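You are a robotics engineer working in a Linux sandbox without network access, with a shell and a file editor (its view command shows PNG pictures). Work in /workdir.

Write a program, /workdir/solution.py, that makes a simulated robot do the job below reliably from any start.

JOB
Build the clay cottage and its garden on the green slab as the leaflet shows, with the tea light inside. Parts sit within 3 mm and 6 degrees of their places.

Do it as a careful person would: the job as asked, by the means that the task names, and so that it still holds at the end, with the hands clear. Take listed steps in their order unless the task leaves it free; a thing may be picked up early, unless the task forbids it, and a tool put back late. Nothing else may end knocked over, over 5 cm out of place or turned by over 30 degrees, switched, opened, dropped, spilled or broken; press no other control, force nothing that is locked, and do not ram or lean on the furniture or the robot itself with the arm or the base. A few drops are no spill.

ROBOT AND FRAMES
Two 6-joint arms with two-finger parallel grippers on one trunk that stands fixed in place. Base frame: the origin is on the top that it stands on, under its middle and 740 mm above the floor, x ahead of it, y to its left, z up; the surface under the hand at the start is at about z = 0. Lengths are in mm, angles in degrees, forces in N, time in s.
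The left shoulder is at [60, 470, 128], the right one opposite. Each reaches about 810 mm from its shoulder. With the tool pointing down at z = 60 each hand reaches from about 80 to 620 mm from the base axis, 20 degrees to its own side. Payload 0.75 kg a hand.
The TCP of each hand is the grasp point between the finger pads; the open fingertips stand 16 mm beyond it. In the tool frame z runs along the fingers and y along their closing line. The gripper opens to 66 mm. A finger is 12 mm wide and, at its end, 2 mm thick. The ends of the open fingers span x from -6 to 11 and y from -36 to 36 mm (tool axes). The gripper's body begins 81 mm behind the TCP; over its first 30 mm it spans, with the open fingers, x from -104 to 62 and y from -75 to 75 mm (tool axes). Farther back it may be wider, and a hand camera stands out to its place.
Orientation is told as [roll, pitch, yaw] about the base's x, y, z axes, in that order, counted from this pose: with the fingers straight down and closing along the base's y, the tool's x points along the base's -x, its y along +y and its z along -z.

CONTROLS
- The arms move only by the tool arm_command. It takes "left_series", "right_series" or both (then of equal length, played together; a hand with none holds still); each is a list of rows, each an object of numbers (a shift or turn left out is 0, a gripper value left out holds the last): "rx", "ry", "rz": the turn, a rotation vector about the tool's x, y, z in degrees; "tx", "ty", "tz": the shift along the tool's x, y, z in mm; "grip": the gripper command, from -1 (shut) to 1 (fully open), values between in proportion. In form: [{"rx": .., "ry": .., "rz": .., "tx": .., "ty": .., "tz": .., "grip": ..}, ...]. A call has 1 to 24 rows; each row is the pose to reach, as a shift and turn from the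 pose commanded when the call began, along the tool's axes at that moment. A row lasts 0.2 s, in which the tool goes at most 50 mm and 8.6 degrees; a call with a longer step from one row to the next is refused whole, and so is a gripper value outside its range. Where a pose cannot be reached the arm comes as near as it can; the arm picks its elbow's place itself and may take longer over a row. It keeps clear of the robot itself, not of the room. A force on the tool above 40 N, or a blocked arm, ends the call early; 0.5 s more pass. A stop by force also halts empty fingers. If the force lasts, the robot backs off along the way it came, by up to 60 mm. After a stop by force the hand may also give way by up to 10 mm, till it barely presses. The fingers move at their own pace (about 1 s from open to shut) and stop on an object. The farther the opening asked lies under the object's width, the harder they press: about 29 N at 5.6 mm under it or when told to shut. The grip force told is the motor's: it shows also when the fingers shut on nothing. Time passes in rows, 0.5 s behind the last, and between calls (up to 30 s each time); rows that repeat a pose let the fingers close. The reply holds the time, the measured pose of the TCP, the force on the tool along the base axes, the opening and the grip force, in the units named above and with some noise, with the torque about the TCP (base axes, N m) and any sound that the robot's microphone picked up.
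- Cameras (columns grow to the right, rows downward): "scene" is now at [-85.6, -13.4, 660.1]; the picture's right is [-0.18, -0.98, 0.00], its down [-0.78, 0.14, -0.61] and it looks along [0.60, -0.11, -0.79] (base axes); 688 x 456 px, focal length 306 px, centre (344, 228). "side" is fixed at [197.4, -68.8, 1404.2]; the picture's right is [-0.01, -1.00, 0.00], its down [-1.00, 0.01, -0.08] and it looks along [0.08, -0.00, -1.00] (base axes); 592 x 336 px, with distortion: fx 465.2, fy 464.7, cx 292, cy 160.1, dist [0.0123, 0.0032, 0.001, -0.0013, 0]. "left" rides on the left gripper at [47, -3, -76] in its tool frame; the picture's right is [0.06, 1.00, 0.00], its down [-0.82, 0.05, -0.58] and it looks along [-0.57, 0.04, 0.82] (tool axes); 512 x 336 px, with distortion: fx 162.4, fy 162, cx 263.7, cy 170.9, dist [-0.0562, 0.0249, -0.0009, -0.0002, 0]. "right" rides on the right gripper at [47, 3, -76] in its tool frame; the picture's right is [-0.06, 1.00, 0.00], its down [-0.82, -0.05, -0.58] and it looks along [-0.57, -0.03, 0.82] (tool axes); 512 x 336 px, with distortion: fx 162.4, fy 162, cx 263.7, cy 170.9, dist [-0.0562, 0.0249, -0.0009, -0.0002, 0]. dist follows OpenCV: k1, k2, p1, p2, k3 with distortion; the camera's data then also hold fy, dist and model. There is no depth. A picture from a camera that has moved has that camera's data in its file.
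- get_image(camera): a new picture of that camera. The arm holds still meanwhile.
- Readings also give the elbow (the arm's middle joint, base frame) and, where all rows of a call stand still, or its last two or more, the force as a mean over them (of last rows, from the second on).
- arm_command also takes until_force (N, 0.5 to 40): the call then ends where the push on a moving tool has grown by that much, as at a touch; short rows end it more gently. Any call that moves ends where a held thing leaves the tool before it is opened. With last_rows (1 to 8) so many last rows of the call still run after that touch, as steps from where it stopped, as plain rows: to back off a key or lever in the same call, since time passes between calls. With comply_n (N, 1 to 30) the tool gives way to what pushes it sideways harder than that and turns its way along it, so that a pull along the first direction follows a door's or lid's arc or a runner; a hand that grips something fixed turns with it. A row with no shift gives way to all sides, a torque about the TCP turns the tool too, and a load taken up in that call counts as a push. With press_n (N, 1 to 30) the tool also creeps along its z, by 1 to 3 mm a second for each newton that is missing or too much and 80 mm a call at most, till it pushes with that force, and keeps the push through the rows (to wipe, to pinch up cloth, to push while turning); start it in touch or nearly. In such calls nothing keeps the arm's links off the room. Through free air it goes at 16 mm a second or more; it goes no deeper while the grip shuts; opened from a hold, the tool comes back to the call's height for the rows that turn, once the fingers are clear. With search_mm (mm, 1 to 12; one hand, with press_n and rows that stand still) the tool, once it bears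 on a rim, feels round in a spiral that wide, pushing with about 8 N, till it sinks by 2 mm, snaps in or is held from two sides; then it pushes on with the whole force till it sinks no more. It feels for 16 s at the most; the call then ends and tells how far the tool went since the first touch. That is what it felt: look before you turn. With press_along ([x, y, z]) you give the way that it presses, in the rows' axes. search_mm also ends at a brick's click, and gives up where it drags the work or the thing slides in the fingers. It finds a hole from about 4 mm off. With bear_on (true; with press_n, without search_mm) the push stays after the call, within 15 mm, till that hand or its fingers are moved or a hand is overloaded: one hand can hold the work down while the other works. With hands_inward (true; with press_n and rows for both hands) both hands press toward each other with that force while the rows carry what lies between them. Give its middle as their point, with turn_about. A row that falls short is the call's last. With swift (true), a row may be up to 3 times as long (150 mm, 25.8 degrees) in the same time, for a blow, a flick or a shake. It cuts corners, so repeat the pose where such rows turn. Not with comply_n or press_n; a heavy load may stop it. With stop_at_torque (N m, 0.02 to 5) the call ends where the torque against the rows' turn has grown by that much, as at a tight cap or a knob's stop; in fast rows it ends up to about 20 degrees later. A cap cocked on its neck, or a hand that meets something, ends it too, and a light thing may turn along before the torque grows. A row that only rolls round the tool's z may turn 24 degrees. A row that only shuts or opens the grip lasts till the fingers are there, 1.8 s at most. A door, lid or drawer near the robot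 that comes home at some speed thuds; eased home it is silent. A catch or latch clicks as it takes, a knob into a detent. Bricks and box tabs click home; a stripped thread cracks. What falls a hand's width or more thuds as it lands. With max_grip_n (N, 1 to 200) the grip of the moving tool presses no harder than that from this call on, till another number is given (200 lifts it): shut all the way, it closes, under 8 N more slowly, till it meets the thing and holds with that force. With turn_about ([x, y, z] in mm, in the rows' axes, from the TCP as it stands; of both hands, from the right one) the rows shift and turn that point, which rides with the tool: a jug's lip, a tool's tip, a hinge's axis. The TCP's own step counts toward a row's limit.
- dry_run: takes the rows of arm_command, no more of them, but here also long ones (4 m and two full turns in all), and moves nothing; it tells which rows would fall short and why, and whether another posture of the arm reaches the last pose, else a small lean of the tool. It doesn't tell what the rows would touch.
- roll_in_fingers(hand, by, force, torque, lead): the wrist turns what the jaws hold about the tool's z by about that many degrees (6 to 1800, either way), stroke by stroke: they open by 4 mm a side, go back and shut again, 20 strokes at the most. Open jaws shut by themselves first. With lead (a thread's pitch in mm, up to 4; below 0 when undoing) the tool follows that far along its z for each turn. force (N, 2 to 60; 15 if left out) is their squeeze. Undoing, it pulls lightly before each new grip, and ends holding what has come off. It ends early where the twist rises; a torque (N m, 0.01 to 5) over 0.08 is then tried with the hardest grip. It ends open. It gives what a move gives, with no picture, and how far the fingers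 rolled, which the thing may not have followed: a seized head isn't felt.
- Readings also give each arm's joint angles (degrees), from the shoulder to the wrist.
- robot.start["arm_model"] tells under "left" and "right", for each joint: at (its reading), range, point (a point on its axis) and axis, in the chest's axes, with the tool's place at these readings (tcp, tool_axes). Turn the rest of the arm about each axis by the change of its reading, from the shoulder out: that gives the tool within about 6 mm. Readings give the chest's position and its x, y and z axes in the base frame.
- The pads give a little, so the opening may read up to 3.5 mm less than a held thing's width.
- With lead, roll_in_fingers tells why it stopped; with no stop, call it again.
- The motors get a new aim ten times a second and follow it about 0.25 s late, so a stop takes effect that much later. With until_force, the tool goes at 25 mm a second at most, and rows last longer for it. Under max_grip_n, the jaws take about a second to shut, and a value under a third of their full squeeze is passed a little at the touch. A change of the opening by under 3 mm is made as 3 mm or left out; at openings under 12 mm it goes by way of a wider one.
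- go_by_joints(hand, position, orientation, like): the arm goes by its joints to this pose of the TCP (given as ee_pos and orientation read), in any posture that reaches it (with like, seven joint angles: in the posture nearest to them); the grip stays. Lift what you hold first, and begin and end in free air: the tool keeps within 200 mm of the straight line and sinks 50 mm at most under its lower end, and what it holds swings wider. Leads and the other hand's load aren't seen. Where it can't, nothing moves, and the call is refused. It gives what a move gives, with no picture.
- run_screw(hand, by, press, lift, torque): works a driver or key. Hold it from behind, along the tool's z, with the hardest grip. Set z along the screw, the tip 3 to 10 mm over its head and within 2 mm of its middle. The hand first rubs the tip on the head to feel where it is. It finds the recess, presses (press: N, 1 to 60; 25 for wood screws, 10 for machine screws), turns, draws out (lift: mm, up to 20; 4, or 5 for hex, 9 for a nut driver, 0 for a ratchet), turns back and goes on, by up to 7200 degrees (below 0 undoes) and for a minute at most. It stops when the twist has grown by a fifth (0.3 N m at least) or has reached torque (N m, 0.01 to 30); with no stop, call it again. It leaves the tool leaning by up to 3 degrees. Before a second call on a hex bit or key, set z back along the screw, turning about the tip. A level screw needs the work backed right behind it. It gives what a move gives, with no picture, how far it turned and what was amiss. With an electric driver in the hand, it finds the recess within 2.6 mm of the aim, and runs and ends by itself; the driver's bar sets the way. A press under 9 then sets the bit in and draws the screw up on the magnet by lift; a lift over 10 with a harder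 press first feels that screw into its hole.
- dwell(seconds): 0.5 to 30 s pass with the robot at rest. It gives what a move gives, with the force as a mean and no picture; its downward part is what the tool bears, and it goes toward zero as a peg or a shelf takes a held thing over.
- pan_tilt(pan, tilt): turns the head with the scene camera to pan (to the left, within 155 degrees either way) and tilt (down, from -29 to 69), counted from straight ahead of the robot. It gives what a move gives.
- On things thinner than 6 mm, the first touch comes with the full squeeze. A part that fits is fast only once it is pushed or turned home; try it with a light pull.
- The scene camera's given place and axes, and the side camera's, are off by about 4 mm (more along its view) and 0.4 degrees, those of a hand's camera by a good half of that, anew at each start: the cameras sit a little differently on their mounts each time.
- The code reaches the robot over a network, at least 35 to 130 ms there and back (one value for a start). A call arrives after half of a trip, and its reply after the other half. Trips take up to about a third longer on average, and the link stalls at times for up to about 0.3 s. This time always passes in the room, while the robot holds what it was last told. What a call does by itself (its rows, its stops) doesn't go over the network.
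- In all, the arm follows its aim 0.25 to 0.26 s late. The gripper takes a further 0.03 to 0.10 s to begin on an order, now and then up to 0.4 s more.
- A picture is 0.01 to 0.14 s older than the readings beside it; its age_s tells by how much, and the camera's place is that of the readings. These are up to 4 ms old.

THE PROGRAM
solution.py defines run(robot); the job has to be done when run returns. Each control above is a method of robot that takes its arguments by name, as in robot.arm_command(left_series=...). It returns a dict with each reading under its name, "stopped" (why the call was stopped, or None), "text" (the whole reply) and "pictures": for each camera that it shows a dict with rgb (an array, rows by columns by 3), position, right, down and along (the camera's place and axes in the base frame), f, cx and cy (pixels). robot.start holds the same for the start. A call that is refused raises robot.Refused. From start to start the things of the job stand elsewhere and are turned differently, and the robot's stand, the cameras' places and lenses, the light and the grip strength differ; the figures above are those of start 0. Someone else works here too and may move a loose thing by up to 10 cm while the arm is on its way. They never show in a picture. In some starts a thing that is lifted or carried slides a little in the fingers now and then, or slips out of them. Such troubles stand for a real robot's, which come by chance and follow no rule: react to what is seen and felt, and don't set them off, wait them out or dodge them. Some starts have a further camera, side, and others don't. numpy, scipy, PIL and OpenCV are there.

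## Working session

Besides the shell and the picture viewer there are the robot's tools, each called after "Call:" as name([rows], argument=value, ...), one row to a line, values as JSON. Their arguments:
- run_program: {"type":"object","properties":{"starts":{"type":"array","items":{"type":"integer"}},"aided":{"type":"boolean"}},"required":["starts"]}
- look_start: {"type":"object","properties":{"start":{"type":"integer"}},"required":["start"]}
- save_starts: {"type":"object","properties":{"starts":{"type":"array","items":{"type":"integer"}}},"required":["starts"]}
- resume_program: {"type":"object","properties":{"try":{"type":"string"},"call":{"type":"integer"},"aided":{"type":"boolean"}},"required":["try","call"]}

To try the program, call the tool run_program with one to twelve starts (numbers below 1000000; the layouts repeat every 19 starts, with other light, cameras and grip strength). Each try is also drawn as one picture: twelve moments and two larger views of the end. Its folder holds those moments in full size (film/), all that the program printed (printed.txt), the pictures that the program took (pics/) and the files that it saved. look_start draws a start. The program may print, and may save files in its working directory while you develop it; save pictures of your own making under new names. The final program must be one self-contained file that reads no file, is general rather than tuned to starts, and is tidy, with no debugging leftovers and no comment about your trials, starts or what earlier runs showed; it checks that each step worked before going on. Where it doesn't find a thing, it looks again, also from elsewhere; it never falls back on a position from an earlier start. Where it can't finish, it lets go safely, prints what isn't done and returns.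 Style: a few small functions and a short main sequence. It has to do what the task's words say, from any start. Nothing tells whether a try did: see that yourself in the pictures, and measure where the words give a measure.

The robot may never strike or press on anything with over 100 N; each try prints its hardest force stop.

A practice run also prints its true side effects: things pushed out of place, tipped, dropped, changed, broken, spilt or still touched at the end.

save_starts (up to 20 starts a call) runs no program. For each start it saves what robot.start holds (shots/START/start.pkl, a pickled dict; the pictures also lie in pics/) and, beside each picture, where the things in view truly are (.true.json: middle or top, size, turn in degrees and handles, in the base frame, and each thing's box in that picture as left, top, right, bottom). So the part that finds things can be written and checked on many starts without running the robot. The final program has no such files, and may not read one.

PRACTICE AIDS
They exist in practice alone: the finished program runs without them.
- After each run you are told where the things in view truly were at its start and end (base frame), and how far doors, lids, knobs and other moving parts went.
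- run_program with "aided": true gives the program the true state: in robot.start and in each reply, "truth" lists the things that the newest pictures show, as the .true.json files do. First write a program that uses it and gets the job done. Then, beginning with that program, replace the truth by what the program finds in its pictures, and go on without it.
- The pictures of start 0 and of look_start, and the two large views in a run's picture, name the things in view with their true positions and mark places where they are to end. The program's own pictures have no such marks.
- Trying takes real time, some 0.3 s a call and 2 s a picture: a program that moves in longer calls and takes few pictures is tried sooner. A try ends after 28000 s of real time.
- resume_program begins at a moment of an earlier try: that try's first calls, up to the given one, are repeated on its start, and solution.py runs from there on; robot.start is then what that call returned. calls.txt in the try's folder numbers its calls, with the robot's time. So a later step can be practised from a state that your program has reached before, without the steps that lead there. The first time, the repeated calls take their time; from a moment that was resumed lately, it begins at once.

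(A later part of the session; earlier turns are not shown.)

```bash
cd /workdir && cat src/a_geom.py src/b_kit.py
```

```text
"""Builds the clay cottage and its garden on the green slab.

The scene camera finds the kit, and both arms are calibrated on it with their hand cameras. Each part
is then measured from close by, picked up, lined up over its place under the eyes of both hands, set
in and checked. Lengths are in mm and angles in degrees; poses are 4x4 matrices in the base frame.
"""
import contextlib
import functools
import heapq
import itertools

import cv2
import numpy as np
from scipy import ndimage, optimize
from scipy.spatial import ConvexHull
from scipy.spatial.distance import cdist
from scipy.spatial.transform import Rotation


class Trouble(Exception):
    """A step has not worked."""


# ---------------------------------------------------------------- poses

UP = np.array([0.0, 0.0, 1.0])


def shift(x=0.0, y=0.0, z=0.0):
    T = np.eye(4)
    T[:3, 3] = x, y, z
    return T


def turn(x=0.0, y=0.0, z=0.0):
    """The turn by a rotation vector."""
    T = np.eye(4)
    T[:3, :3] = cv2.Rodrigues(np.radians([x, y, z]))[0]
    return T


def inv(T):
    out = np.eye(4)
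    out[:3, :3] = T[:3, :3].T
    out[:3, 3] = -T[:3, :3].T @ T[:3, 3]
    return out


def apply(T, points):
    return np.asarray(points) @ T[:3, :3].T + T[:3, 3]


def unit(v):
    return v / (np.linalg.norm(v, axis=-1, keepdims=True) + 1e-12)


def rotvec(T):
    return Rotation.from_matrix(T[:3, :3]).as_rotvec(degrees=True)


def nudged(T, step):
    """T shifted by step[:3] and turned about its own origin by step[3:], along the outer axes."""
    out = turn(*step[3:]) @ T
    out[:3, 3] = T[:3, 3] + step[:3]
    return out


def gap(A, B):
    """The step that nudges A into B."""
    return np.r_[B[:3, 3] - A[:3, 3], rotvec(B[:3, :3] @ A[:3, :3].T)]


def apart(A, B):
    step = gap(A, B)
    return np.linalg.norm(step[:3]), np.linalg.norm(step[3:])


def lean(T):
    return np.degrees(np.arccos(np.clip(T[2, 2], -1, 1)))


def heading(v):
    return np.degrees(np.arctan2(v[1], v[0]))


def grid(xs, ys, zs):
    return np.stack(np.meshgrid(xs, ys, zs), -1).reshape(-1, 3).astype(float)


# ---------------------------------------------------------------- solids

def rect(x0, x1, y0, y1):
    return [(x0, y0), (x1, y0), (x1, y1), (x0, y1)]


def oval(x, y, rx, ry=None, n=20):
    a = np.arange(n) * 2 * np.pi / n
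    grow = 1 + (np.pi / n) ** 2 / 3
    return list(zip(x + grow * rx * np.cos(a), y + grow * (ry or rx) * np.sin(a)))


def level(loop, z):
    return np.array([(x, y, z) for x, y in loop], float)


def band(low, high, colour):
    n = len(low)
    return [([np.array([low[i], low[(i + 1) % n], high[(i + 1) % n], high[i]])], colour) for i in range(n)]


def loft(rings, colour):
    """The faces (loops, colour) of a solid through anticlockwise rings, given from the bottom up."""
    faces = [([rings[0][::-1]], colour)]
    for low, high in zip(rings, rings[1:]):
        faces += band(low, high, colour)
    return faces + [([rings[-1]], colour)]


def lathe(profile, colour, x=0.0, n=20):
    return loft([level(oval(x, 0, r, n=n), z) for r, z in profile], colour)


def prism(loop, z0, z1, colour, pockets=(), paints=()):
    """An upright prism with pockets (loop, depth) and painted patches (loop, colour) on top."""
    faces = loft([level(loop, z0), level(loop, z1)], colour)
    bottom, top = faces[0][0], faces[-1][0]
    for hole, depth in pockets:
        top.append(level(hole[::-1], z1))
        faces += band(level(hole[::-1], z1 - depth), top[-1], colour)
        if depth < z1 - z0:
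            faces.append(([level(hole, z1 - depth)], colour))
        else:
            bottom.append(level(hole, z0))
    for patch, paint in paints:
        top.append(level(patch[::-1], z1))
        faces.append(([level(patch, z1)], paint))
    return faces


def moved(T, faces):
    return [([apply(T, loop) for loop in loops], colour) for loops, colour in faces]


def panel(outline, thickness, colour, windows=()):
    """A standing plate with its outline in x and z."""
    half = thickness / 2
    return moved(turn(x=90), prism(outline, -half, half, colour, [(w, thickness) for w in windows]))


def mirrored(half):
    """A whole outline from its right half, given from the bottom up."""
    return list(half) + [(-x, z) for x, z in half[::-1] if x]


class Solid:
    """A polyhedron with its edges in short pieces; it tells what it hides and how far off points are."""

    FACETS = unit(np.array([d for d in itertools.product(range(-2, 3), repeat=3) if np.gcd.reduce(d) == 1]))

    def __init__(self, faces):
        a = np.vstack([loop for loops, _ in faces for loop in loops])
        b = np.vstack([np.roll(loop, -1, 0) for loops, _ in faces for loop in loops])
        owner = np.repeat(np.arange(len(faces)), [sum(map(len, loops)) for loops, _ in faces])
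        first = np.searchsorted(owner, np.arange(len(faces)))
        self.corners, self.owner = a, owner
        self.colours = np.array([colour for _, colour in faces])
        self.normals = unit(np.add.reduceat(np.cross(a, b), first))
        self.offsets = (self.normals * a[first]).sum(1)
        self.u = unit(np.cross(self.normals, [0.31, 0.57, 0.76]))
        self.v = np.cross(self.normals, self.u)
        self.flat = [(p * axis[owner]).sum(1) for p in (a, b) for axis in (self.u, self.v)]
        self.low, self.high = a.min(0), a.max(0)
        index = {tuple(key): i for i, key in enumerate(np.round(np.c_[a, b], 3) + 0.0)}
        twin = np.array([index.get(tuple(key), -1) for key in np.round(np.c_[b, a], 3) + 0.0])
        edges = np.flatnonzero(twin > np.arange(len(a)))
        counts = np.ceil(np.linalg.norm(b - a, axis=1)[edges] / 8).astype(int)
        edges = np.repeat(edges, counts)
        self.pieces = [a[edges] + (b - a)[edges] * np.concatenate([(np.arange(n) + end) / n for n in counts])[:, None]
                       for end in (0, 1)]
        self.sides = np.c_[owner[edges], owner[twin[edges]]]
        bend = (self.normals[self.sides[:, 0]] * self.normals[self.sides[:, 1]]).sum(1)
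        self.painted = self.colours[self.sides[:, 0]] != self.colours[self.sides[:, 1]]
        self.sharp = (bend < 0.75) | self.painted
        dots = np.vstack([a, self.pieces[0]])
        self.dots = dots[np.unique(np.round(dots / 4), axis=0, return_index=True)[1]]
        self.facets = np.unique(np.vstack([self.FACETS, ConvexHull(a).equations[:, :3]]).round(3), axis=0)
        self.hull = (a @ self.facets.T).max(0)
        self.middle = (self.low + self.high) / 2

    def distance(self, points, radii, far):
        """The least distance of balls from the solid's hull, in its own frame, or far if it is more."""
        near = np.maximum(self.low - points, points - self.high).max(1) - radii < far
        return np.min((points[near] @ self.facets.T - self.hull).max(1) - radii[near], initial=far)

    def hides(self, eye, points):
        """Which of the points lie behind the solid as seen from the eye, all in its own frame."""
        rays = points - eye + 1e-9
        t0, t1 = (self.low - eye) / rays, (self.high - eye) / rays
        stop = 1 - 0.4 / np.linalg.norm(rays, axis=1)
        enter, leave = np.minimum(t0, t1).max(1), np.maximum(t0, t1).min(1)
        near = (enter < np.minimum(leave, stop)) & (leave > 0)
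        out = np.zeros(len(points), bool)
        height = self.normals @ eye - self.offsets
        front = np.flatnonzero(height > 0)
        if near.any() and len(front):
            rays = rays[near].T
            t = -height[front, None] / np.minimum(self.normals[front] @ rays, -1e-9)
            u, v = ((axis[front] @ eye)[:, None] + t * (axis[front] @ rays) for axis in (self.u, self.v))
            rim = np.flatnonzero(height[self.owner] > 0)
            face = np.searchsorted(front, self.owner[rim])
            ua, va, ub, vb = (c[rim, None] for c in self.flat)
            v = v[face]
            crossed = ((va > v) != (vb > v)) & (u[face] < ua + (v - va) * ((ub - ua) / (vb - va + 1e-12)))
            inside = np.logical_xor.reduceat(crossed, np.searchsorted(face, np.arange(len(front))))
            out[near] = (inside & (t < stop[near])).any(0)
        return out


# ---------------------------------------------------------------- the kit

HOUSE = shift(-30, 18)
TRUNK_HOLE = shift(78, 35)
TOADSTOOL_HOLES = [shift(88, -18), shift(-3, -67), shift(-88, -55)]
RACK_SLOTS = [shift(y=y, z=-12) for y in (105, 50, -5, -60, -115)]
BLOCK_HOLES = [shift(0, -35), shift(-28, -85), shift(28, -85)]
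BLOCK_SOCKET = shift(-30, 85)


def slab_faces():
    pockets = [(rect(-87.4, 27.4, y - 4.4, y + 4.4), 11) for y in (-14, 50)]
    pockets += [(oval(*HOUSE[:2, 3], 19.5, n=28), 6), (oval(*TRUNK_HOLE[:2, 3], 7.35), 14)]
    pockets += [(oval(*T[:2, 3], 4.4, n=14), 12) for T in TOADSTOOL_HOLES + [shift(30, -58), shift(86, -58)]]
    stones = [(oval(x, y, 10, 6), "white") for x, y in ((-44, -37), (-39, -53), (-45, -69))]
    return prism(rect(-112.5, 112.5, -82.5, 82.5), -20, 0, "lawn", pockets, stones)


def stand_faces(x, y, paint, pockets=()):
    faces = prism(rect(-x, x, -y, y), -18, 0, "wood", pockets)
    top, _ = faces.pop(5)
    return [(top, paint)] + faces


def wall_faces(windows, doorway=()):
    outline = mirrored([(57, 0), (57, 62), (50.1, 62), (47.7, 57), (47.7, 41), (38.3, 41), (38.3, 57), (35.9, 62)])
    return panel(outline + list(doorway), 8, "cream", [rect(x - 8, x + 8, 31.3, 47.4) for x in windows])


def gable_faces():
    outline = mirrored([(27.3, 0), (27.3, 31), (36.7, 31), (36.7, 0), (46, 0), (46, 48.2), (0, 85)])
    return panel(outline, 8, "cream", [rect(-8, 8, 28.2, 44.3)])


def roof_faces():
    slopes = panel(mirrored([(0, 39.3), (48.5, 0), (54.2, 7.5), (11, 44.3)]), 113.1, "red")
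    ridge = prism(rect(-56.5, 56.5, -11, 11), 44.2, 64, "red", [(rect(19.5, 32.5, -6.5, 6.5), 12)])
    return moved(turn(z=90), slopes) + ridge


def chimney_faces():
    peg = loft([level(rect(-w, w, -w, w), z) for w, z in ((4.6, 0), (6, 2.2), (6, 13))], "brown")
    return peg + prism(rect(-10, 10, -10, 10), 12.3, 32, "brown", [(oval(0, 0, 4.5, n=12), 8)])


def fence_faces():
    picket = panel(mirrored([(4, 12.3), (4, 38.5), (1, 41.6)]), 6, "white")
    faces = [face for x in range(-28, 29, 14) for face in moved(shift(x), picket)]
    for x, z in ((-28, 17.3), (28, 29.3)):
        faces += panel(rect(-27, 27, z, z + 5), 3.7, "white")
        faces += lathe([(2.5, 0), (3.9, 2.2), (3.9, 12.4)], "white", x, 12)
    return faces


class Kind:
    """A sort of thing: its shape, how many turns about z leave it the same, and the tilts in which it may rest."""

    def __init__(self, name, faces, symmetry=1, tilts=(0,)):
        self.name, self.faces, self.solid, self.tilts = name, faces, Solid(faces), tilts
        self.turns = [turn(z=360 * i / symmetry) for i in range(symmetry)]
        self.round = symmetry == ROUND
        self.paint = faces[0][1]
        painted = self.solid.corners[self.solid.colours[self.solid.owner] == self.paint]
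        self.heart = (painted.min(0) + painted.max(0)) / 2
        self.girth = np.sort(np.ptp(painted, axis=0))[1:].mean() / 2
        self.radius = np.linalg.norm(self.solid.corners - self.heart, axis=1).max()


ROUND = 24
FLAT = (0, 90, -90)
BOARD = Kind("board", prism(rect(-440, 440, -165, 165), -9, 0, "wood"))
SLAB = Kind("slab", slab_faces())
RACK = Kind("rack", stand_faces(70, 140, "pine or cream"), 2)
BLOCK = Kind("block", stand_faces(55, 115, "pine", [(oval(*T[:2, 3], 4.5, n=14), 12) for T in BLOCK_HOLES]
                                  + [(rect(-36.5, -23.5, 78.5, 91.5), 12)]))
DOOR = Kind("door", panel(mirrored([(12, 0), (12, 48), (9.2, 54)]), 8, "blue"), 2, FLAT)
LIGHT = Kind("tea light", lathe([(19, 0), (19, 16.4), (17.3, 18)], "white", n=28)
             + lathe([(2.5, 17.5), (3.9, 22.3), (0.7, 34.2)], "flame", n=10), ROUND, (0, 24, 90, 139))
FRONT = Kind("doorway wall", wall_faces([19], [(-27.3, 0), (-27.3, 51.4), (-0.7, 51.4), (-0.7, 0)]), 1, FLAT)
BACK = Kind("back wall", wall_faces([-18, 18]), 2, FLAT)
GABLE = Kind("gable", gable_faces(), 2, FLAT)
ROOF = Kind("roof", roof_faces(), 1, (0, 127, -127))
CHIMNEY = Kind("chimney", chimney_faces(), 4, (0, 90, 180))
TRUNK = Kind("trunk", lathe([(5.6, 0), (6.9, 2.3), (6.9, 48), (3.9, 48.01), (3.9, 60), (2.6, 62.2)], "brown", n=16),
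             ROUND, (0, 90))
CROWN = Kind("crown", lathe([(14.7, 0), (21.6, 7), (23.4, 15), (22.4, 27), (18.1, 35.2), (9, 42.2)], "leaf", n=24), ROUND)
FENCE = Kind("fence", fence_faces(), 2, FLAT)
TOADSTOOL = Kind("toadstool", lathe([(10.3, 22.2), (11.9, 26.9), (10, 33.5), (4.3, 37.5)], "red")
                 + lathe([(2.3, 0), (3.9, 2.4), (3.9, 23)], "white", n=12), ROUND, (0, 71, 100, 135, 180))
RACK_LOAD = [BACK, FRONT, GABLE, GABLE, DOOR]
FULL_RACK = Kind("rack", RACK.faces + [face for kind, T in zip(RACK_LOAD, RACK_SLOTS) for face in moved(T, kind.faces)])


class Thing:
    """One thing on the table, with its pose once that is known."""

    def __init__(self, kind, T=None):
        self.kind, self.solid, self.T = kind, kind.solid, T

    @property
    def middle(self):
        return apply(self.T, self.solid.middle)

    def twin(self, T):
        """The pose nearest to its own in which the thing looks just as it would in the pose T."""
        if self.kind.round:
            M = inv(T) @ self.T
            return T @ turn(z=heading((M[0, 0] + M[1, 1], M[1, 0] - M[0, 1])))
        return max((T @ S for S in self.kind.turns), key=lambda twin: (twin * self.T)[:3, :3].sum())


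def clearance(balls, things, far=30.0):
    """How far the balls (x, y, z, radius) keep off the table and the things."""
    points, radii = balls[:, :3], balls[:, 3]
    far = min(far, (points[:, 2] - radii).min())
    for thing in things:
        far = thing.solid.distance((points - thing.T[:3, 3]) @ thing.T[:3, :3], radii, far)
    return far
```

```bash
cd /workdir && cat src/c_arm.py src/d_view.py
```

```text
# ---------------------------------------------------------------- the arms

DOWN = np.diag([-1.0, 1.0, -1.0, 1.0])
LOWEST, HIGHEST = np.array([[-30, -80, 30, -120, 13, -163], [105, 65, 158, 120, 117, 163]])
RESERVE = np.array([10, 3.5, 12, 30, 7, 10])
PARKED = np.array([5.0, -20, 105, 0, 85, 0])
FRICTION = np.array([0.1, 0.6, 0.25, 0.12, 0.15, 0.15])
FINGERTIP = np.array([3.7, 0.0, 12.0])


def finger_balls():
    balls = [(x, 16, -70, 12) for x in (-8, 8)]
    for z in (15, 12, 8, 4, -1, -7, -14, -22, -31, -41, -52):
        back = 16 - z
        r = 0.9 + 0.125 * back
        for x in np.linspace(-1.2 - 0.3 * back + r, 8.6 + 0.27 * back - r, 4):
            balls.append((x, 0.1 * back + r, z, r + 0.3))
    return np.array(balls)


FOOT = Solid(lathe([(116, 0), (116, 92), (92, 115), (84, 190), (60, 260)], "grey"))
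FINGER_BALLS = finger_balls()
HAND_BALLS = np.array([(-83, 0, -114, 33), (-45, 0, -125, 22), (52, 0, -82, 12), (33, 0, -87, 8),
                       (0, 0, -125, 33), (0, 0, -160, 36), (0, 0, -200, 42)]
                      + [(x, y, -92, 14) for x in (-9, 9) for y in range(-63, 64, 14)], float)


def placed_balls(T, balls):
    return np.c_[apply(T, balls[:, :3]), balls[:, 3]]


def hand_balls(T, width):
    finger = FINGER_BALLS + (0, width / 2, 0, 0)
    return placed_balls(T, np.vstack([HAND_BALLS, finger, finger * (1, -1, 1, 1)]))


class Chain:
    """An arm's kinematics, with errors in its six joints, its stand (six) and its camera's mount (six)."""

    def __init__(self, side, errors=np.zeros(18)):
        self.side, self.errors = side, errors
        self.signs = np.array([side, 1, 1, side, 1, side])
        self.stand = nudged(shift(60, -470 * side, 128), errors[6:12])

    def links(self, q):
        a = (q + self.errors[:6]) * self.signs
        elbow = self.stand @ turn(z=a[0]) @ turn(y=a[1]) @ shift(59.55, 0, 300) @ turn(y=a[2])
        wrist = elbow @ shift(z=300) @ turn(z=a[3]) @ turn(y=a[4]) @ turn(z=a[5])
        return self.stand, elbow, wrist, wrist @ shift(z=199.77)

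    def tool(self, q):
        return self.links(q)[-1]

    def joints(self, T):
        local = inv(self.stand) @ T
        wrist = apply(local, (0, 0, -199.77))
        upper, span = np.hypot(59.55, 300), np.linalg.norm(wrist)
        slope = np.degrees(np.arccos(wrist[2] / span))
        rise, fall = (np.degrees(np.arccos(max(-1, min(1, (a * a + span * span - b * b) / (2 * a * span)))))
                      for a, b in ((upper, 300), (300, upper)))
        M = (turn(z=heading(wrist)) @ turn(y=slope + fall)).T @ local
        a = [heading(wrist), slope - rise - 11.227, rise + fall + 11.227,
             heading(M[:, 2]), lean(M), heading((-M[2, 0], M[2, 1]))]
        return np.array(a) * self.signs - self.errors[:6]

    def reach(self, T, reserve=0):
        """The joint angles for a tool pose, or None where it is out of easy reach by more than the reserve."""
        q = self.joints(T)
        return q if (q > LOWEST - reserve).all() and (q < HIGHEST + reserve).all() else None


class Arm:
    """One arm: where it is and what it holds, and moves along joint paths that allow for friction."""

    def __init__(self, robot, name):
        self.robot, self.name = robot, name
        self.nominal = self.chain = Chain(1 if name == "right" else -1)
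        self.held = self.hold = self.grasp = self.other = None
        self.read(robot.start)
        self.mount = inv(self.tool) @ camera_pose(robot.start["pictures"][name])
        self.aim, self.target, self.sense = self.q, self.q, np.zeros(6)

    def read(self, reply):
        T = shift(*reply[self.name + "_ee_pos"])
        T[:3, :3] = Rotation.from_euler("xyz", reply[self.name + "_orientation"], degrees=True).as_matrix()
        self.q = self.nominal.joints(T @ DOWN)
        self.width = reply[self.name + "_gripper_width"]

    @property
    def tool(self):
        return self.chain.tool(self.q)

    @property
    def lens(self):
        return nudged(self.mount, self.chain.errors[12:])

    def balls(self, q, width=None):
        shoulder, elbow, wrist, tool = self.chain.links(q)
        crook = apply(elbow @ turn(y=-q[2]), (-60, 0, 0))
        spine = np.vstack([np.linspace(elbow[:3, 3], wrist[:3, 3], 9)[:-1], np.linspace(shoulder[:3, 3], crook, 5)])
        return np.vstack([np.c_[spine, [32] * 8 + [48] * 5], hand_balls(tool, self.width if width is None else width)])

    def bare_room(self, q, things, width):
        """How far the arm alone, opened to this width, would keep off the things and itself."""
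        balls = self.balls(q, width)
        forearm, upper_arm, hand = np.split(balls, (8, 13))
        own = min(FOOT.distance(hand[:, :3] - self.nominal.stand[:3, 3] * (1, 1, 0), hand[:, 3], 30),
                  between(hand, upper_arm) - 30, between(hand[:1], forearm) + 20)
        return min(clearance(balls, things), 4 * own)

    def room(self, q, things):
        """How far the arm, with what it holds, keeps off the things, itself and the other arm."""
        balls, room = self.balls(q), self.bare_room(q, things, self.width)
        if self.held:
            dots = np.insert(apply(self.chain.tool(q) @ self.hold, self.held.solid.dots), 3, 1, axis=1)
            balls, room = np.vstack([balls, dots]), clearance(dots, things, room)
        return min(room, between(balls, self.other.balls(self.other.q)))

    def anchor(self, q):
        """Goes to a posture by its absolute pose, after which the pose that rows count from is known."""
        T = self.nominal.tool(q)
        angles = Rotation.from_matrix((T @ DOWN)[:3, :3]).as_euler("xyz", degrees=True)
        self.read(self.robot.go_by_joints(hand=self.name, position=T[:3, 3].tolist(),
                                          orientation=angles.tolist(), like=np.insert(q, 2, 0).tolist()))
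        self.aim, self.target, self.sense = q, q, np.clip((q - self.q) / FRICTION, -1, 1)

    def send(self, aims, **options):
        """Plays the joint aims as rows; a stop is a Trouble."""
        for first in range(0, len(aims), 20):
            start, part = inv(self.nominal.tool(self.aim)), aims[first:first + 20]
            steps = [gap(np.eye(4), start @ self.nominal.tool(q)) for q in part]
            rows = [dict(zip(("tx", "ty", "tz", "rx", "ry", "rz"), map(float, step))) for step in steps]
            reply = self.robot.arm_command(**{self.name + "_series": rows}, **options)
            self.read(reply)
            self.aim = part[-1]
            if reply["stopped"] or "short" in reply["text"]:
                self.aim, self.target, self.sense = self.q, self.q, np.zeros(6)
                raise Trouble(f"the {self.name} arm was stopped: {reply['stopped']}")

    def play(self, postures, trust):
        """Plays a posture a row, each joint led by as much as its friction holds it back. Trust is the share
        of the last move's miss that is made good: all of it in free air, none of it in contact."""
        last = self.target + trust * (self.q - self.target)
        bias, aims = self.aim - last - self.sense * FRICTION, []
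        for q in postures:
            self.sense = np.clip(self.sense + (q - last) / 0.1, -1, 1)
            aims.append(q + bias + self.sense * FRICTION)
            self.target = last = q
        self.send(aims + aims[-1:])

    def follow(self, path, pace=1.0, trust=1.0):
        """Goes through the joint postures, easing in and out."""
        starts = [self.target + trust * (self.q - self.target)] + path
        knots = np.vstack([np.linspace(a, b, 8, endpoint=False) for a, b in zip(starts, path)] + [path[-1]])
        poses = [self.nominal.tool(q) for q in knots]
        costs = [max(np.divide(apart(A, B), (30, 5.8))) + 1e-6 for A, B in zip(poses, poses[1:])]
        along = np.r_[0, np.cumsum(costs)] / pace
        count = int(np.ceil(along[-1] + 1.2))
        speeds = np.minimum(1, 0.4 * (1 + np.minimum(np.arange(count), np.arange(count)[::-1])))
        marks = np.cumsum(speeds) / speeds.sum() * along[-1]
        self.play(np.stack([np.interp(marks, along, column) for column in knots.T], 1), trust)

    def line(self, start, end):
        """The joint postures along a straight move of the tool, or None where it leaves the reach."""
        count = int(max(np.divide(apart(start, end), (12, 6)))) + 1
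        path = [self.chain.reach(nudged(start, gap(start, end) * (i + 1) / count), RESERVE) for i in range(count)]
        return None if any(q is None for q in path) else path

    def glide(self, T, pace=0.3, trust=1.0):
        path = self.line(self.chain.tool(self.target + trust * (self.q - self.target)), T)
        if path is None:
            raise Trouble(f"the {self.name} arm is at the end of its reach")
        self.follow(path, pace, trust)

    def settle(self, T, within=1.0):
        """Closes in on a pose through free air, in ever shorter moves."""
        rest = gap(T, self.tool)
        distance = np.linalg.norm(rest[:3])
        for short in (10, 4):
            if distance > short + 3:
                self.glide(nudged(T, rest * short / distance))
        for _ in range(5):
            self.glide(T, 0.2, 0.7)
            if apart(self.tool, T)[0] < within:
                return

    def travel(self, goal, things):
        """Goes to a posture by the shortest clear way among some that lead over the things or round the other arm."""
        def detours(q):
            raised = [q - (0, rise, 0, 0, 0, 0) for rise in (8, 18)]
            folded = [np.r_[yaw, PARKED[1:5] - (15, 0, 0, 0), q[5]] for yaw in (q[0], min(q[0], 25))]
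            backed = self.chain.reach(self.chain.tool(q) @ shift(z=-60), RESERVE)
            firsts = [[], raised[:1], raised[1:]] + [[backed]] * (backed is not None)
            return [first + second for first in firsts for second in ([], folded[:1], folded[1:])]

        @functools.cache
        def clear(a, b, margin):
            steps = np.linspace(a, b, int(np.max(abs(np.subtract(b, a)) / (1.5, 1.5, 2, 4, 4, 7))) + 2)[1:]
            return all(self.room(q, things) >= min(margin, *(room - 2 + np.abs(q - end).max() for end, room in ends))
                       for first in range(4) for q in steps[first::4])

        ends = [(q, self.room(q, things)) for q in (self.q, goal)]
        ways = [[self.q] + out + back[::-1] + [goal] for out in detours(self.q) for back in detours(goal)]
        ways.sort(key=lambda way: np.linalg.norm(np.diff(way, axis=0) / (1, 1, 1, 2, 2, 2), axis=1).sum())
        for margin, way in itertools.product((22, 8), ways):
            if all(clear(tuple(a), tuple(b), margin) for a, b in zip(way, way[1:])):
                return self.follow(way[1:])
        note("no way", self.q, goal, ends[0][1], ends[1][1]) #dev
        raise Trouble(f"the {self.name} arm finds no clear way")

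    def grip(self, width, **options):
        if abs(width - self.width) < 1:
            return
        rows = [{"grip": float(np.clip(width / 33 - 1, -1, 1))}]
        self.read(self.robot.arm_command(**{self.name + "_series": rows}, **options))

    def viewpoints(self, target, distances, slopes):
        """Postures from which the camera has the target in the clear part of its picture."""
        for distance, slope, side, roll in itertools.product(distances, slopes, range(0, 360, 20), (0, 180)):
            sight = shift(*target) @ turn(z=side) @ turn(y=-slope) @ DOWN @ shift(z=-distance) @ turn(z=roll)
            q = self.chain.reach(sight @ turn(y=10) @ shift(*-self.lens[:3, 3]))
            if q is not None:
                yield q


def between(balls, others, padding=0.0):
    """The least distance between two sets of balls, their radii grown by the padding's share."""
    return (cdist(balls[:, :3], others[:, :3]) - (balls[:, 3:] + others[:, 3]) * (1 + padding)).min()


def camera_pose(picture):
    u, _, v = np.linalg.svd(np.c_[picture["right"], picture["down"], picture["along"]])
    T = shift(*picture["position"])
    T[:3, :3] = u @ v
    return T


# ---------------------------------------------------------------- pictures

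# Ranges of log(red / green), log(blue / green) and log brightness, counted from those of the table's wood.
PAINTS = {"lawn": [(-0.6, -0.22), (-0.45, 0.05), (-1.8, 0.7)], "leaf": [(-0.9, -0.3), (-0.4, 0.08), (-1.8, -0.1)],
          "blue": [(-1.2, -0.22), (0.3, 1.4), (-1.2, 0.7)], "red": [(0.22, 1.4), (-0.4, 0.35), (-1.6, 0.6)],
          "brown": [(0.04, 0.28), (-0.4, 0.14), (-1.7, -0.25)], "white": [(-0.32, -0.04), (0.08, 0.44), (-0.6, 2)],
          "cream": [(-0.3, -0.04), (0.04, 0.36), (-0.6, 2)], "pine": [(-0.22, 0.04), (-0.1, 0.14), (0.22, 2)],
          "flame": [(-0.2, 0.4), (-1.2, 0), (-0.4, 2)]}
# How far shade and the light thrown back by nearby things may widen those ranges.
SHADE = np.array([(-0.14, 0.07), (-0.26, 0.05), (-0.4, 0.3)])
WOOD = np.array([0.2, -0.33])

# A finger's cross-sections: z, its span in x, and its span outward from the gripping line.
FINGER_SECTIONS = [(16, -1.5, 9, 0.3, 3), (-39, -18, 20, 6, 22), (-46, -20, 26.5, 6.5, 25), (-53, -23, 27.5, 7, 26),
                   (-59, -22, 24, 7.5, 26), (-61, -17, 18, 7.5, 25), (-80, -17, 18, 7.5, 25), (-80, -19, 18, -40, 42),
                   (-90, -19, 10, -40, 42)]


class Edges:
    """Points on the edges of a thing that a picture should show: in space, in the picture, the way
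    across the edge out of the face that shows, that face's paint, and whether the paint ends there."""

    def __init__(self, *columns):
        self.columns = columns
        self.points, self.pixels, self.across, self.paints, self.outline = columns

    def __len__(self):
        return len(self.points)

    def only(self, keep):
        return Edges(*(column[keep] for column in self.columns))


class View:
    """A picture with its camera's pose, and what of the robot stands in its way."""

    def __init__(self, picture, T, balls=(), wood=None):
        self.image, self.T, self.balls = picture["rgb"].astype(np.float32), T, np.reshape(balls, (-1, 4))
        self.focal = np.array([picture["f"], picture.get("fy", picture["f"])])
        self.centre = np.array([picture["cx"], picture["cy"]]) - 0.5
        self.distortion = np.array(picture.get("dist", np.zeros(5)), float)
        self.size = np.array(self.image.shape[1::-1])
        self.frame = np.pad(np.zeros(self.size[::-1] - 6, np.uint8), 3, constant_values=1)
        self.mask, self.wood, self.q, self.doubt = self.frame, wood, None, None
        self.tint = functools.cache(self.tint)

    def tones(self):
        soft = cv2.GaussianBlur(self.image, (0, 0), 0.7) + 8
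        return np.log(np.dstack([soft[..., 0] / soft[..., 1], soft[..., 2] / soft[..., 1], soft.mean(2)]))

    def table_tone(self):
        """The tone that the table's wood has for this camera."""
        top = grid(range(0, 560, 10), range(-450, 450, 10), 0)
        top = top[apply(inv(self.T), top)[:, 2] > 50]
        tones = self.tones[self.index(self.project(top[self.shows(top, [])]))]
        wood = np.median(tones, 0)
        for _ in range(3):
            wood = np.median(tones[(abs(tones - wood) / (1, 1, 5)).max(1).argsort()[:len(tones) // 2]], 0)
        return wood

    def tint(self, paint, shaded=False):
        """How well each pixel has the paint's colour, from 0 to 1."""
        if " or " in paint:
            return np.max([self.tint(one, shaded) for one in paint.split(" or ")], 0)
        low, high = np.float32(PAINTS[paint] + shaded * SHADE).T + self.wood
        inside = (0.5 + np.minimum(self.tones - low, high - self.tones) / np.float32([0.06, 0.06, 0.2])).clip(0, 1)
        tint = inside[..., 0] * inside[..., 1] * inside[..., 2] * (self.mask == 0)
        return np.maximum(0.8 * tint, self.tint(paint)) if shaded else tint

    def vivid(self):
        """The image with the wood's grain and shadows toned down and all other colours strengthened."""
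        wood = unit(np.exp([WOOD[0], 0, WOOD[1]]))
        return self.image @ np.float32(2.2 * np.eye(3) - 1.4 * np.outer(wood, wood))

    def contrasts(self):
        """For eight directions, how much of an edge across it each pixel has, from 0 to 1."""
        soft = cv2.GaussianBlur(self.vivid, (0, 0), 1.0)
        gx, gy = cv2.Sobel(soft, -1, 1, 0) / 8, cv2.Sobel(soft, -1, 0, 1) / 8
        slopes = np.array([np.linalg.norm(gx * np.cos(a) + gy * np.sin(a), axis=2) for a in np.arange(8) * np.pi / 8])
        excess = (slopes - 0.7 * np.roll(slopes, 4, 0) - 1).clip(0)
        return 1.3 * excess / (excess + 8) * (self.mask == 0)

    def index(self, pixels):
        places = pixels.round().clip(0, self.size - 1).astype(int)
        return places[..., 1], places[..., 0]

    def mask_fingers(self, lens, width, margin):
        self.mask = self.frame.copy()
        for side in (-1, 1):
            rings = [level(rect(x0 - margin, x1 + margin, side * (width / 2 + y0 - margin),
                                side * (width / 2 + y1 + margin)), z) for z, x0, x1, y0, y1 in FINGER_SECTIONS]
            for pair in zip(rings, rings[1:]):
                corners = self.pixels(apply(inv(lens), np.vstack(pair))).round().astype(np.int32)
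                cv2.fillConvexPoly(self.mask, cv2.convexHull(corners), 1)
        self.mask = cv2.dilate(self.mask, np.ones((5, 5)))

    def pixels(self, local):
        x, y = (local[:, :2] / np.maximum(local[:, 2:], 1)).T
        k1, k2, p1, p2, k3 = self.distortion
        r = np.minimum(x * x + y * y, 5)
        gain = 1 + r * (k1 + r * (k2 + r * k3))
        bent = x * gain + 2 * p1 * x * y + p2 * (r + 2 * x * x), y * gain + p1 * (r + 2 * y * y) + 2 * p2 * x * y
        return np.stack(bent, 1) * self.focal + self.centre

    def project(self, points):
        return self.pixels(apply(inv(self.T), np.reshape(points, (-1, 3))))

    def shows(self, points, things):
        eye = self.T[:3, 3]
        seen = self.mask[self.index(self.project(points))] == 0
        for thing in things:
            if seen.any():
                back = inv(thing.T)
                seen[seen] = ~thing.solid.hides(apply(back, eye), apply(back, points[seen]))
        centres = self.balls[:, :3] - eye
        along = unit(points - eye) @ centres.T
        nearest = along.clip(0, np.linalg.norm(points - eye, axis=1, keepdims=True))
        off = (centres ** 2).sum(1) + nearest * (nearest - 2 * along)
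        return seen & (off > (self.balls[:, 3] + 2) ** 2).all(1)

    def edges(self, thing, others=(), spacing=2.0):
        solid, local = thing.solid, inv(self.T) @ thing.T
        front = (solid.normals @ inv(local)[:3, 3] > solid.offsets)[solid.sides]
        outline = front[:, 0] != front[:, 1]
        pieces = np.flatnonzero(outline | (solid.sharp & front[:, 0]))
        a, b = (apply(local, end[pieces]) for end in solid.pieces)
        chords = self.pixels(b) - self.pixels(a)
        lengths = np.linalg.norm(chords, axis=1) * (np.minimum(a[:, 2], b[:, 2]) > 15)
        total = np.r_[0, np.cumsum(lengths)]
        marks = np.arange(spacing / 2, total[-1], spacing)
        j = np.searchsorted(total, marks) - 1
        points = apply(self.T, a[j] + (b - a)[j] * ((marks - total[j]) / lengths[j])[:, None])
        second = (3 * front + (solid.normals @ thing.T[2, :3])[solid.sides])[pieces[j]].argmax(1)
        across = unit(chords)[j, ::-1] * np.where(second[:, None], (1, -1), (-1, 1))
        paints = solid.colours[solid.sides[pieces[j], second]]
        edges = Edges(points, self.project(points), across, paints, (outline | solid.painted)[pieces[j]])
        seen = self.shows(points, [thing] + [other for other in others if other is not thing])
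        return edges.only(seen & (paints != "wood"))


def sample(image, pixels):
    """The image's values at an array of places, whose last axis is (column, row)."""
    places = pixels.astype(np.float32).reshape(len(pixels), -1, 2)
    values = cv2.remap(image, places, None, cv2.INTER_CUBIC, borderMode=cv2.BORDER_REPLICATE)
    return values.reshape(pixels.shape[:-1] + image.shape[2:])
```

```bash
cd /workdir && cat src/e_fit.py src/f_world.py
```

```text
# ---------------------------------------------------------------- fitting shapes to pictures

def slack(sideways, height=0.0, tilt=0.0, spin=0.0):
    """How far a pose may be off, as columns of nudges."""
    return np.diag([sideways, sideways, height, tilt, tilt, spin]).astype(float)


def about(point, T):
    """Changes nudges that turn about a point into nudges of the pose T."""
    out = np.eye(6)
    out[:3, 3:] = np.radians(np.cross(np.eye(3), T[:3, 3] - point).T)
    return out


def find_edges(view, edges, reach):
    """How far across each edge point the picture has an edge, and how much that is worth."""
    steps = np.arange(-np.ceil(2 * reach) - 2, np.ceil(2 * reach) + 2.1, 0.5)
    line = edges.pixels[:, None] + steps[:, None] * edges.across[:, None]
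    beside = edges.across[:, None, ::-1] * (0.8, -0.8)
    profile = sum(sample(view.vivid, line + k * beside) for k in (-1, 0, 1)) / 3
    slope = 2 * np.linalg.norm(ndimage.gaussian_filter1d(profile, 1.0, axis=1, order=1), axis=2)
    before, here, after = slope[:, :-2], slope[:, 1:-1], slope[:, 2:]
    merit = ((here >= before) & (here > after) & (here > 4)) * np.minimum(here, 40)
    merit *= np.exp(-0.5 * (steps[1:-1] / (1.5 * reach)) ** 2)
    best = np.arange(len(edges)), merit.argmax(1)
    curve = np.minimum(before[best] - 2 * here[best] + after[best], -1e-3)
    offset = steps[1:-1][best[1]] + (0.25 * (before[best] - after[best]) / curve).clip(-0.5, 0.5)
    light = profile.mean(2).clip(0) + 5
    within, beyond = (light[best[0], (best[1] + k).clip(0, len(steps) - 1)] for k in (-3, 5))
    glare = 0.45 * (within - beyond) / (within + beyond)
    return offset - glare, (merit[best] > 0) * np.minimum(here[best] / 16, 1)


def fit(views, things, slacks, others=(), reaches=(3, 2, 1.5, 1, 1)):
    """Moves the things and views that have slack till the things' edges lie on those in the pictures."""
    place = {item: slice(6 * i, 6 * i + 6) for i, item in enumerate(slacks)}
    first = {item: item.T for item in slacks}
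    state = np.zeros(6 * len(slacks))
    for reach in reaches:
        blocks = []
        for view, thing in itertools.product(views, things):
            edges = view.edges(thing, {*things, *others})
            if len(edges) < 6:
                continue
            pull = np.stack([((view.project(edges.points + 0.01 * axis) - edges.pixels) * edges.across).sum(1)
                             for axis in np.eye(3)], 1) / 0.01
            rows = np.zeros((len(edges), len(state)))
            for item, sign in ((thing, 1), (view, -1)):
                if item in slacks:
                    lever = np.radians(np.cross(edges.points - item.T[:3, 3], pull))
                    rows[:, place[item]] = sign * np.c_[pull, lever] @ slacks[item]
            bias = np.c_[0.25 * edges.outline, 0.07 * edges.across]
            blocks.append((rows, bias, *find_edges(view, edges, reach), np.zeros(len(edges))))
        step = np.zeros(len(state))
        for _ in range(4):
            normal, right = np.eye(len(state)), -state
            for rows, bias, offset, worth, shared in blocks:
                rest = offset - rows @ step
                weight = worth / (0.25 * reach ** 2 + (rest - shared) ** 2)
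                blame = np.linalg.solve(np.eye(3) + (bias.T * weight) @ bias, bias.T * weight)
                shared[:] = bias @ (blame @ rest)
                weighted = (rows - bias @ (blame @ rows)).T * weight
                normal, right = normal + weighted @ rows, right + weighted @ offset
            step = np.linalg.solve(normal, right)
        state += step
        for item in slacks:
            item.T = nudged(first[item], slacks[item] @ state[place[item]])
    for item in slacks:
        item.doubt = slacks[item] @ np.linalg.inv(normal)[place[item], place[item]] @ slacks[item].T


def support(view, edges, shifts=0.0):
    """How well the picture bears out each edge point, in contrast and in colour, for each set of shifts."""
    pixels = edges.pixels + shifts
    direction = np.round(np.arctan2(edges.across[:, 1], edges.across[:, 0]) * 8 / np.pi).astype(int) % 8
    contrast = view.contrasts[(direction, *view.index(pixels))]
    tint = np.zeros(contrast.shape)
    for paint in set(edges.paints):
        these = edges.paints == paint
        inside, outside = (view.tint(paint, shaded)[view.index(pixels[..., these, :] + off * edges.across[these])]
                           for off, shaded in ((-1.5, view.q is not None), (2.5, False)))
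        tint[..., these] = inside * (1 - 0.7 * outside * edges.outline[these])
    return contrast, 0.3 + 0.7 * tint


def rough_evidence(view, edges, shifts):
    contrast, colour = support(view, edges, shifts)
    return ((0.3 + 0.7 * contrast) * colour - 0.3).sum(-1)


def agreement(view, thing, others):
    """For each of a thing's edge points in a view, how surely the picture has it just there, from 0 to 1."""
    edges = view.edges(thing, others, 1.5)
    if len(edges) < 6:
        return np.zeros(0)
    contrast, colour = support(view, edges)
    offset, worth = find_edges(view, edges, 1)
    return (0.3 + 0.7 * np.minimum(1.5 * contrast, 1) * (worth > 0) * np.exp(-0.6 * offset ** 2)) * colour


def merit(view, thing, others):
    """How well a view bears out a thing's pose, from 0 to 1; undecided where little of the thing shows."""
    marks = agreement(view, thing, others)
    return (marks.sum() + 0.45 * 6) / (len(marks) + 6)


def swing(view, things, others, span):
    """Turns a camera by up to span degrees to where its picture agrees best with the things."""
    edges = Edges(*map(np.concatenate, zip(*(view.edges(thing, others, 5).columns for thing in things))))
    local = apply(inv(view.T), edges.points)
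    turns = [turn(*span * np.array(t)) for t in itertools.product(*[np.linspace(-1, 1, n) for n in (23, 23, 7)])]
    shifts = np.array([view.pixels(local @ T[:3, :3]) for T in turns]) - edges.pixels
    view.T = view.T @ turns[rough_evidence(view, edges, shifts).argmax()]


def fit_chain(arm, views):
    """Finds the errors of the arm that explain where its camera was; returns the views that they explain."""
    spread = np.repeat([1.0, 2.5, 6.0, 0.5, 3.0, 0.25], 3)
    scales = [np.linalg.inv(np.linalg.cholesky(4 * view.doubt + slack(0.15, 0.15, 0.04, 0.04) ** 2)) for view in views]

    def gaps(errors):
        chain, lens = Chain(arm.chain.side, errors), nudged(arm.mount, errors[12:])
        return [scale @ gap(chain.tool(view.q) @ lens, view.T) for view, scale in zip(views, scales)]

    def misfit(errors):
        return np.concatenate([step / (1 + step @ step / 20) ** 0.35 for step in gaps(errors)] + [errors / spread])

    errors = optimize.least_squares(misfit, np.zeros(18), x_scale=spread, max_nfev=40).x
    arm.chain = Chain(arm.chain.side, errors)
    return [view for view, step in zip(views, gaps(errors)) if step @ step < 60]


# ---------------------------------------------------------------- finding things

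def patches(views, kind, places, others, count):
    """Those of the places at which all views show a patch of the kind's colour and size."""
    merit = np.ones(len(places))
    for view in views:
        tint = view.tint(kind.paint).copy()
        for other in others:
            local = apply(inv(view.T) @ other.T, other.solid.dots)
            if other.kind.paint.startswith(kind.paint) and local[:, 2].min() > 15:
                hull = cv2.convexHull(view.pixels(local).round().astype(np.int32))
                cv2.polylines(cv2.fillConvexPoly(tint, hull, 0), [hull], True, 0, 3)
        local = apply(inv(view.T), places)
        sizes = np.round(2 * np.log2(0.5 * kind.girth * view.focal[0] / local[:, 2].clip(60)))
        blob = np.zeros(len(places))
        for size in np.unique(sizes):
            inner, outer = (cv2.GaussianBlur(tint, (0, 0), k * 2 ** (size / 2)) for k in (1, 2.5))
            blob[sizes == size] = (inner - 0.7 * outer)[view.index(view.pixels(local[sizes == size]))]
        merit *= blob.clip(0) ** (1 / len(views))
    while count and merit.max() > 0.04:
        best, count = places[merit.argmax()], count - 1
        merit[np.linalg.norm((places - best)[:, :2], axis=1) < 1.3 * kind.girth] = 0
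        yield best


def resting_poses(kind, heart):
    """The ways in which a thing may lie with its heart at this point."""
    for tilt in kind.tilts:
        span = 360 / len(kind.turns) if tilt % 180 == 0 else 360
        for yaw in np.arange(0, span, min(20, 400 / kind.radius)):
            yield shift(*heart) @ turn(z=yaw) @ turn(x=tilt) @ shift(*-kind.heart)


def fitted(views, kind, T, others, loose, reaches=(2, 1.5, 1, 1)):
    """A thing fitted from this pose, with the evidence for it and, as merit, how well the worst view agrees."""
    thing = Thing(kind, T)
    fit(views, [thing], {thing: about(apply(T, kind.heart), T) @ loose}, others, reaches)
    marks = [agreement(view, thing, others) for view in views]
    thing.evidence = sum((mark - 0.4).sum() for mark in marks)
    thing.merit = min((mark.sum() + 0.45 * 6) / (len(mark) + 6) for mark in marks)
    return thing


def surest(things):
    return max(filter(None, things), key=lambda thing: thing.evidence, default=None)


def best_pose(views, kind, guesses, others, span, rise, loose):
    """Tries the guesses, shifted by up to span sideways and rise in height, and fits the best of them."""
    pixel = min(np.linalg.norm(guesses[0][:3, 3] - view.T[:3, 3]) / view.focal[0] for view in views)
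    step = max(span / 14, rise / 4, 0.8 * pixel, 1.3)
    axes = [np.arange(-round(extent / step), round(extent / step) + 1) * step for extent in (span, span, rise)]
    moves, rough = np.array(list(itertools.product(*axes))), []
    for T in guesses:
        heart, total = apply(T, kind.heart), np.zeros(len(moves))
        for view in views:
            spacing = max(1.5, kind.radius * view.focal[0] / np.linalg.norm(heart - view.T[:3, 3]) / 8)
            edges = view.edges(Thing(kind, T), others if len(guesses) < 20 else (), spacing)
            total += spacing * rough_evidence(view, edges, (view.project(heart + moves) - view.project(heart))[:, None])
        rough.append((total.max(), shift(*moves[total.argmax()]) @ T))
    rough.sort(key=lambda pair: -pair[0])
    tilts = [round(lean(T) / 20) for _, T in rough]
    tried = [fitted(views, kind, T, others, loose) for i, (_, T) in enumerate(rough) if i < 3 or tilts[i] not in tilts[:i]]
    return surest(tried + [fitted(views, kind, T, others, loose, (5, 3, 2, 1.5, 1, 1)) for T in (guesses[0], surest(tried).T)])


def either_way(views, thing, others, loose):
    """The thing or, if that fits the views better, the thing turned round."""
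    return surest([thing, len(thing.kind.turns) == 1 and fitted(views, thing.kind, thing.T @ turn(z=180), others, loose)])


# ---------------------------------------------------------------- the table

# What the arms keep off: the camera's mast, and, counted from the board, the leaflet, the pots and the walls.
MAST = Kind("mast", loft([level(oval(0, 0, 62), 0), level(oval(-100, 0, 55), 700)], "grey"))
SURROUNDS = [Kind("leaflet", loft([level(rect(-215, 235, 190, 500), -9), level(rect(-215, 235, 335, 500), 260)], "grey")),
             Kind("pots", prism(rect(-700, 700, 245, 500), -9, 90, "grey")),
             Kind("back wall of the room", prism(rect(-900, 900, 330, 600), -9, 900, "grey")),
             Kind("side wall of the room", prism(rect(-900, -630, -900, 600), -9, 900, "grey"))]
UNSURVEYED = Kind("whatever lies about", moved(turn(z=-90), prism(mirrored([(190, 0), (650, 230), (650, 700)]), 0, 70, "grey")))


class Seat:
    """A place for a part on another thing. Its gates are the heights above it at which the part enters something."""

    def __init__(self, kind, base, place, *gates):
        self.kind, self.base, self.place, self.gates = kind, base, place, gates

    @property
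    def T(self):
        return self.base.T @ self.place


class Table:
    """What is known of the things on the table, and the leaflet's steps as lists of seats."""

    def __init__(self):
        slab, rack, block = self.stands = [Thing(kind) for kind in (SLAB, RACK, BLOCK)]
        self.slab, self.rack, self.block, self.board = slab, rack, block, Thing(BOARD)
        roof, trunk = Thing(ROOF), Thing(TRUNK)
        self.parts = ([Thing(kind) for kind in RACK_LOAD] + [roof, trunk]
                      + [Thing(kind) for kind in (FENCE, CROWN, LIGHT, CHIMNEY, TOADSTOOL, TOADSTOOL, TOADSTOOL)])
        self.steps = [
            [Seat(DOOR, slab, shift(-44, -14, -16), 16, 5), Seat(LIGHT, slab, HOUSE @ shift(z=-6), 6)],
            [Seat(FRONT, slab, HOUSE @ shift(0, -32, -11), 49, 11), Seat(BACK, slab, HOUSE @ shift(0, 32, -11), 11)],
            [Seat(GABLE, slab, HOUSE @ shift(x) @ turn(z=90), 51, 20) for x in (-43, 43)],
            [Seat(ROOF, slab, HOUSE @ shift(z=42), 40)],
            [Seat(CHIMNEY, roof, shift(26, 0, 52), 12)],
            [Seat(TRUNK, slab, TRUNK_HOLE @ shift(z=-14), 14)],
            [Seat(CROWN, trunk, shift(z=48), 14)],
            [Seat(FENCE, slab, shift(58, -58, -12), 12)],
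            [Seat(TOADSTOOL, slab, T @ shift(z=-12), 12) for T in TOADSTOOL_HOLES]]
        self.stores = ([Seat(kind, rack, T, 12) for kind, T in zip(RACK_LOAD, RACK_SLOTS)]
                       + [Seat(FENCE, block, shift(0, 20, -12), 12), Seat(TRUNK, block, shift(30, 85, -14), 14)])
        self.rests = ([Seat(TOADSTOOL, block, T @ shift(z=-12), 12) for T in BLOCK_HOLES]
                      + [Seat(CHIMNEY, block, BLOCK_SOCKET @ shift(z=-12), 12)] + self.steps[-1])
        self.built, self.false_leads = {}, [np.zeros(3)]

    def things(self, *left_out):
        return [thing for thing in self.stands + [self.board] + self.parts
                if thing.T is not None and thing not in left_out]

    def obstacles(self, *left_out):
        fixed = [] if self.board.T is None else [Thing(kind, self.board.T) for kind in SURROUNDS]
        return self.things(*left_out) + fixed + [Thing(MAST, np.eye(4))]

    def loose(self):
        return [part for part in self.parts if part not in self.built.values()]

    def free(self, seats, part):
        """Those of the seats that take this part and hold no other."""
        return [seat for seat in seats if seat.kind is part.kind
                and all(apart(seat.T, other.T)[0] > 15 for other in self.things(part) if other.kind is part.kind)]

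    def carry_along(self, stand, before):
        """Lets the parts that were on a stand in its former pose follow it."""
        for part in self.things(self.board, *self.stands):
            if (abs(apply(inv(before), part.middle)) < stand.solid.high + (0, 0, 130)).all():
                part.T = stand.T @ inv(before) @ part.T

    def find_stand(self, view, stand, kind):
        others, before = [other for other in self.stands if other is not stand and other.T is not None], stand.T
        places = grid(range(150, 520, 4), range(-520, 520, 4), 9 - kind.solid.low[2] + kind.heart[2])
        guesses = [T for heart in patches([view], kind, places, others, 3) for T in resting_poses(kind, heart)]
        best, loose = None, slack(5, spin=3)
        if guesses:
            best = best_pose([view], kind, guesses, others, 45, 0, loose)
            around = [shift(*move) @ best.T for move in grid((0, -56, 56), (0, -56, 56), 0)]
            best = either_way([view], best_pose([view], kind, around, others, 28, 0, loose), others, loose)
        if not best or best.merit < 0.4:
            raise Trouble(f"the {kind.name} is not to be seen")
        note("stand", kind.name, best.T[:3, 3], best.merit) #dev
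        stand.T = best.T
        if before is not None:
            self.carry_along(stand, before)

    def place_board(self):
        along = heading(self.block.T[:3, 3] - self.rack.T[:3, 3]) + 1
        self.board.T = shift(*self.rack.T[:2, 3], 9) @ turn(z=along) @ shift(230)

    def grounded(self, kind, T, eye):
        """A pose moved along the line of sight till the thing rests on a stand, the board or the table."""
        ray, low = apply(T, kind.heart) - eye, apply(T, kind.solid.corners)[:, 2].min()
        for ground in self.stands + [self.board]:
            moved_pose = shift(*ray * (ground.T[2, 3] - low) / ray[2]) @ T
            if (abs(apply(inv(ground.T) @ moved_pose, kind.heart)) < ground.solid.high)[:2].all():
                return moved_pose
        return shift(*ray * -low / ray[2]) @ T

    def spot(self, view, part):
        """Looks for a part all over the table in a view from above; its pose is None if it isn't there."""
        kind, others, eye = part.kind, self.things(part), view.T[:3, 3]
        ground = grid(range(-560, 590, 2), range(-400, 250, 2), -9)
        ground = apply(self.board.T, ground[(ground[:, 1] < 180) | (ground[:, 0] > 240)])
        ground = ground[(ground[:, 0] > 0) & (cdist(ground, [(60, -470, 0), (60, 470, 0)]).min(1) > 100)]
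        places = ground + (eye - ground) * (9 + 0.7 * kind.heart[2]) / eye[2]
        finds = [best_pose([view], kind, [self.grounded(kind, T, eye) for T in resting_poses(kind, heart)],
                           others, 3 + kind.radius / 6, 0, slack(3, spin=8))
                 for heart in patches([view], kind, places, others, 5)]
        for seat in self.free(self.stores + self.rests, part):
            finds.append(best_pose([view], kind, [seat.T], others, 3, 0, slack(1.5, spin=1)))
            finds[-1].evidence *= 1.3
        finds = [find for find in finds if find.merit > 0.42]
        best = surest(find for find in finds if cdist([find.middle], self.false_leads).min() > 20) or surest(finds)
        part.T = best and best.T
        note("spot", kind.name, best and best.middle, best and lean(best.T), best and best.merit, np.array([f.evidence for f in finds])) #dev
```

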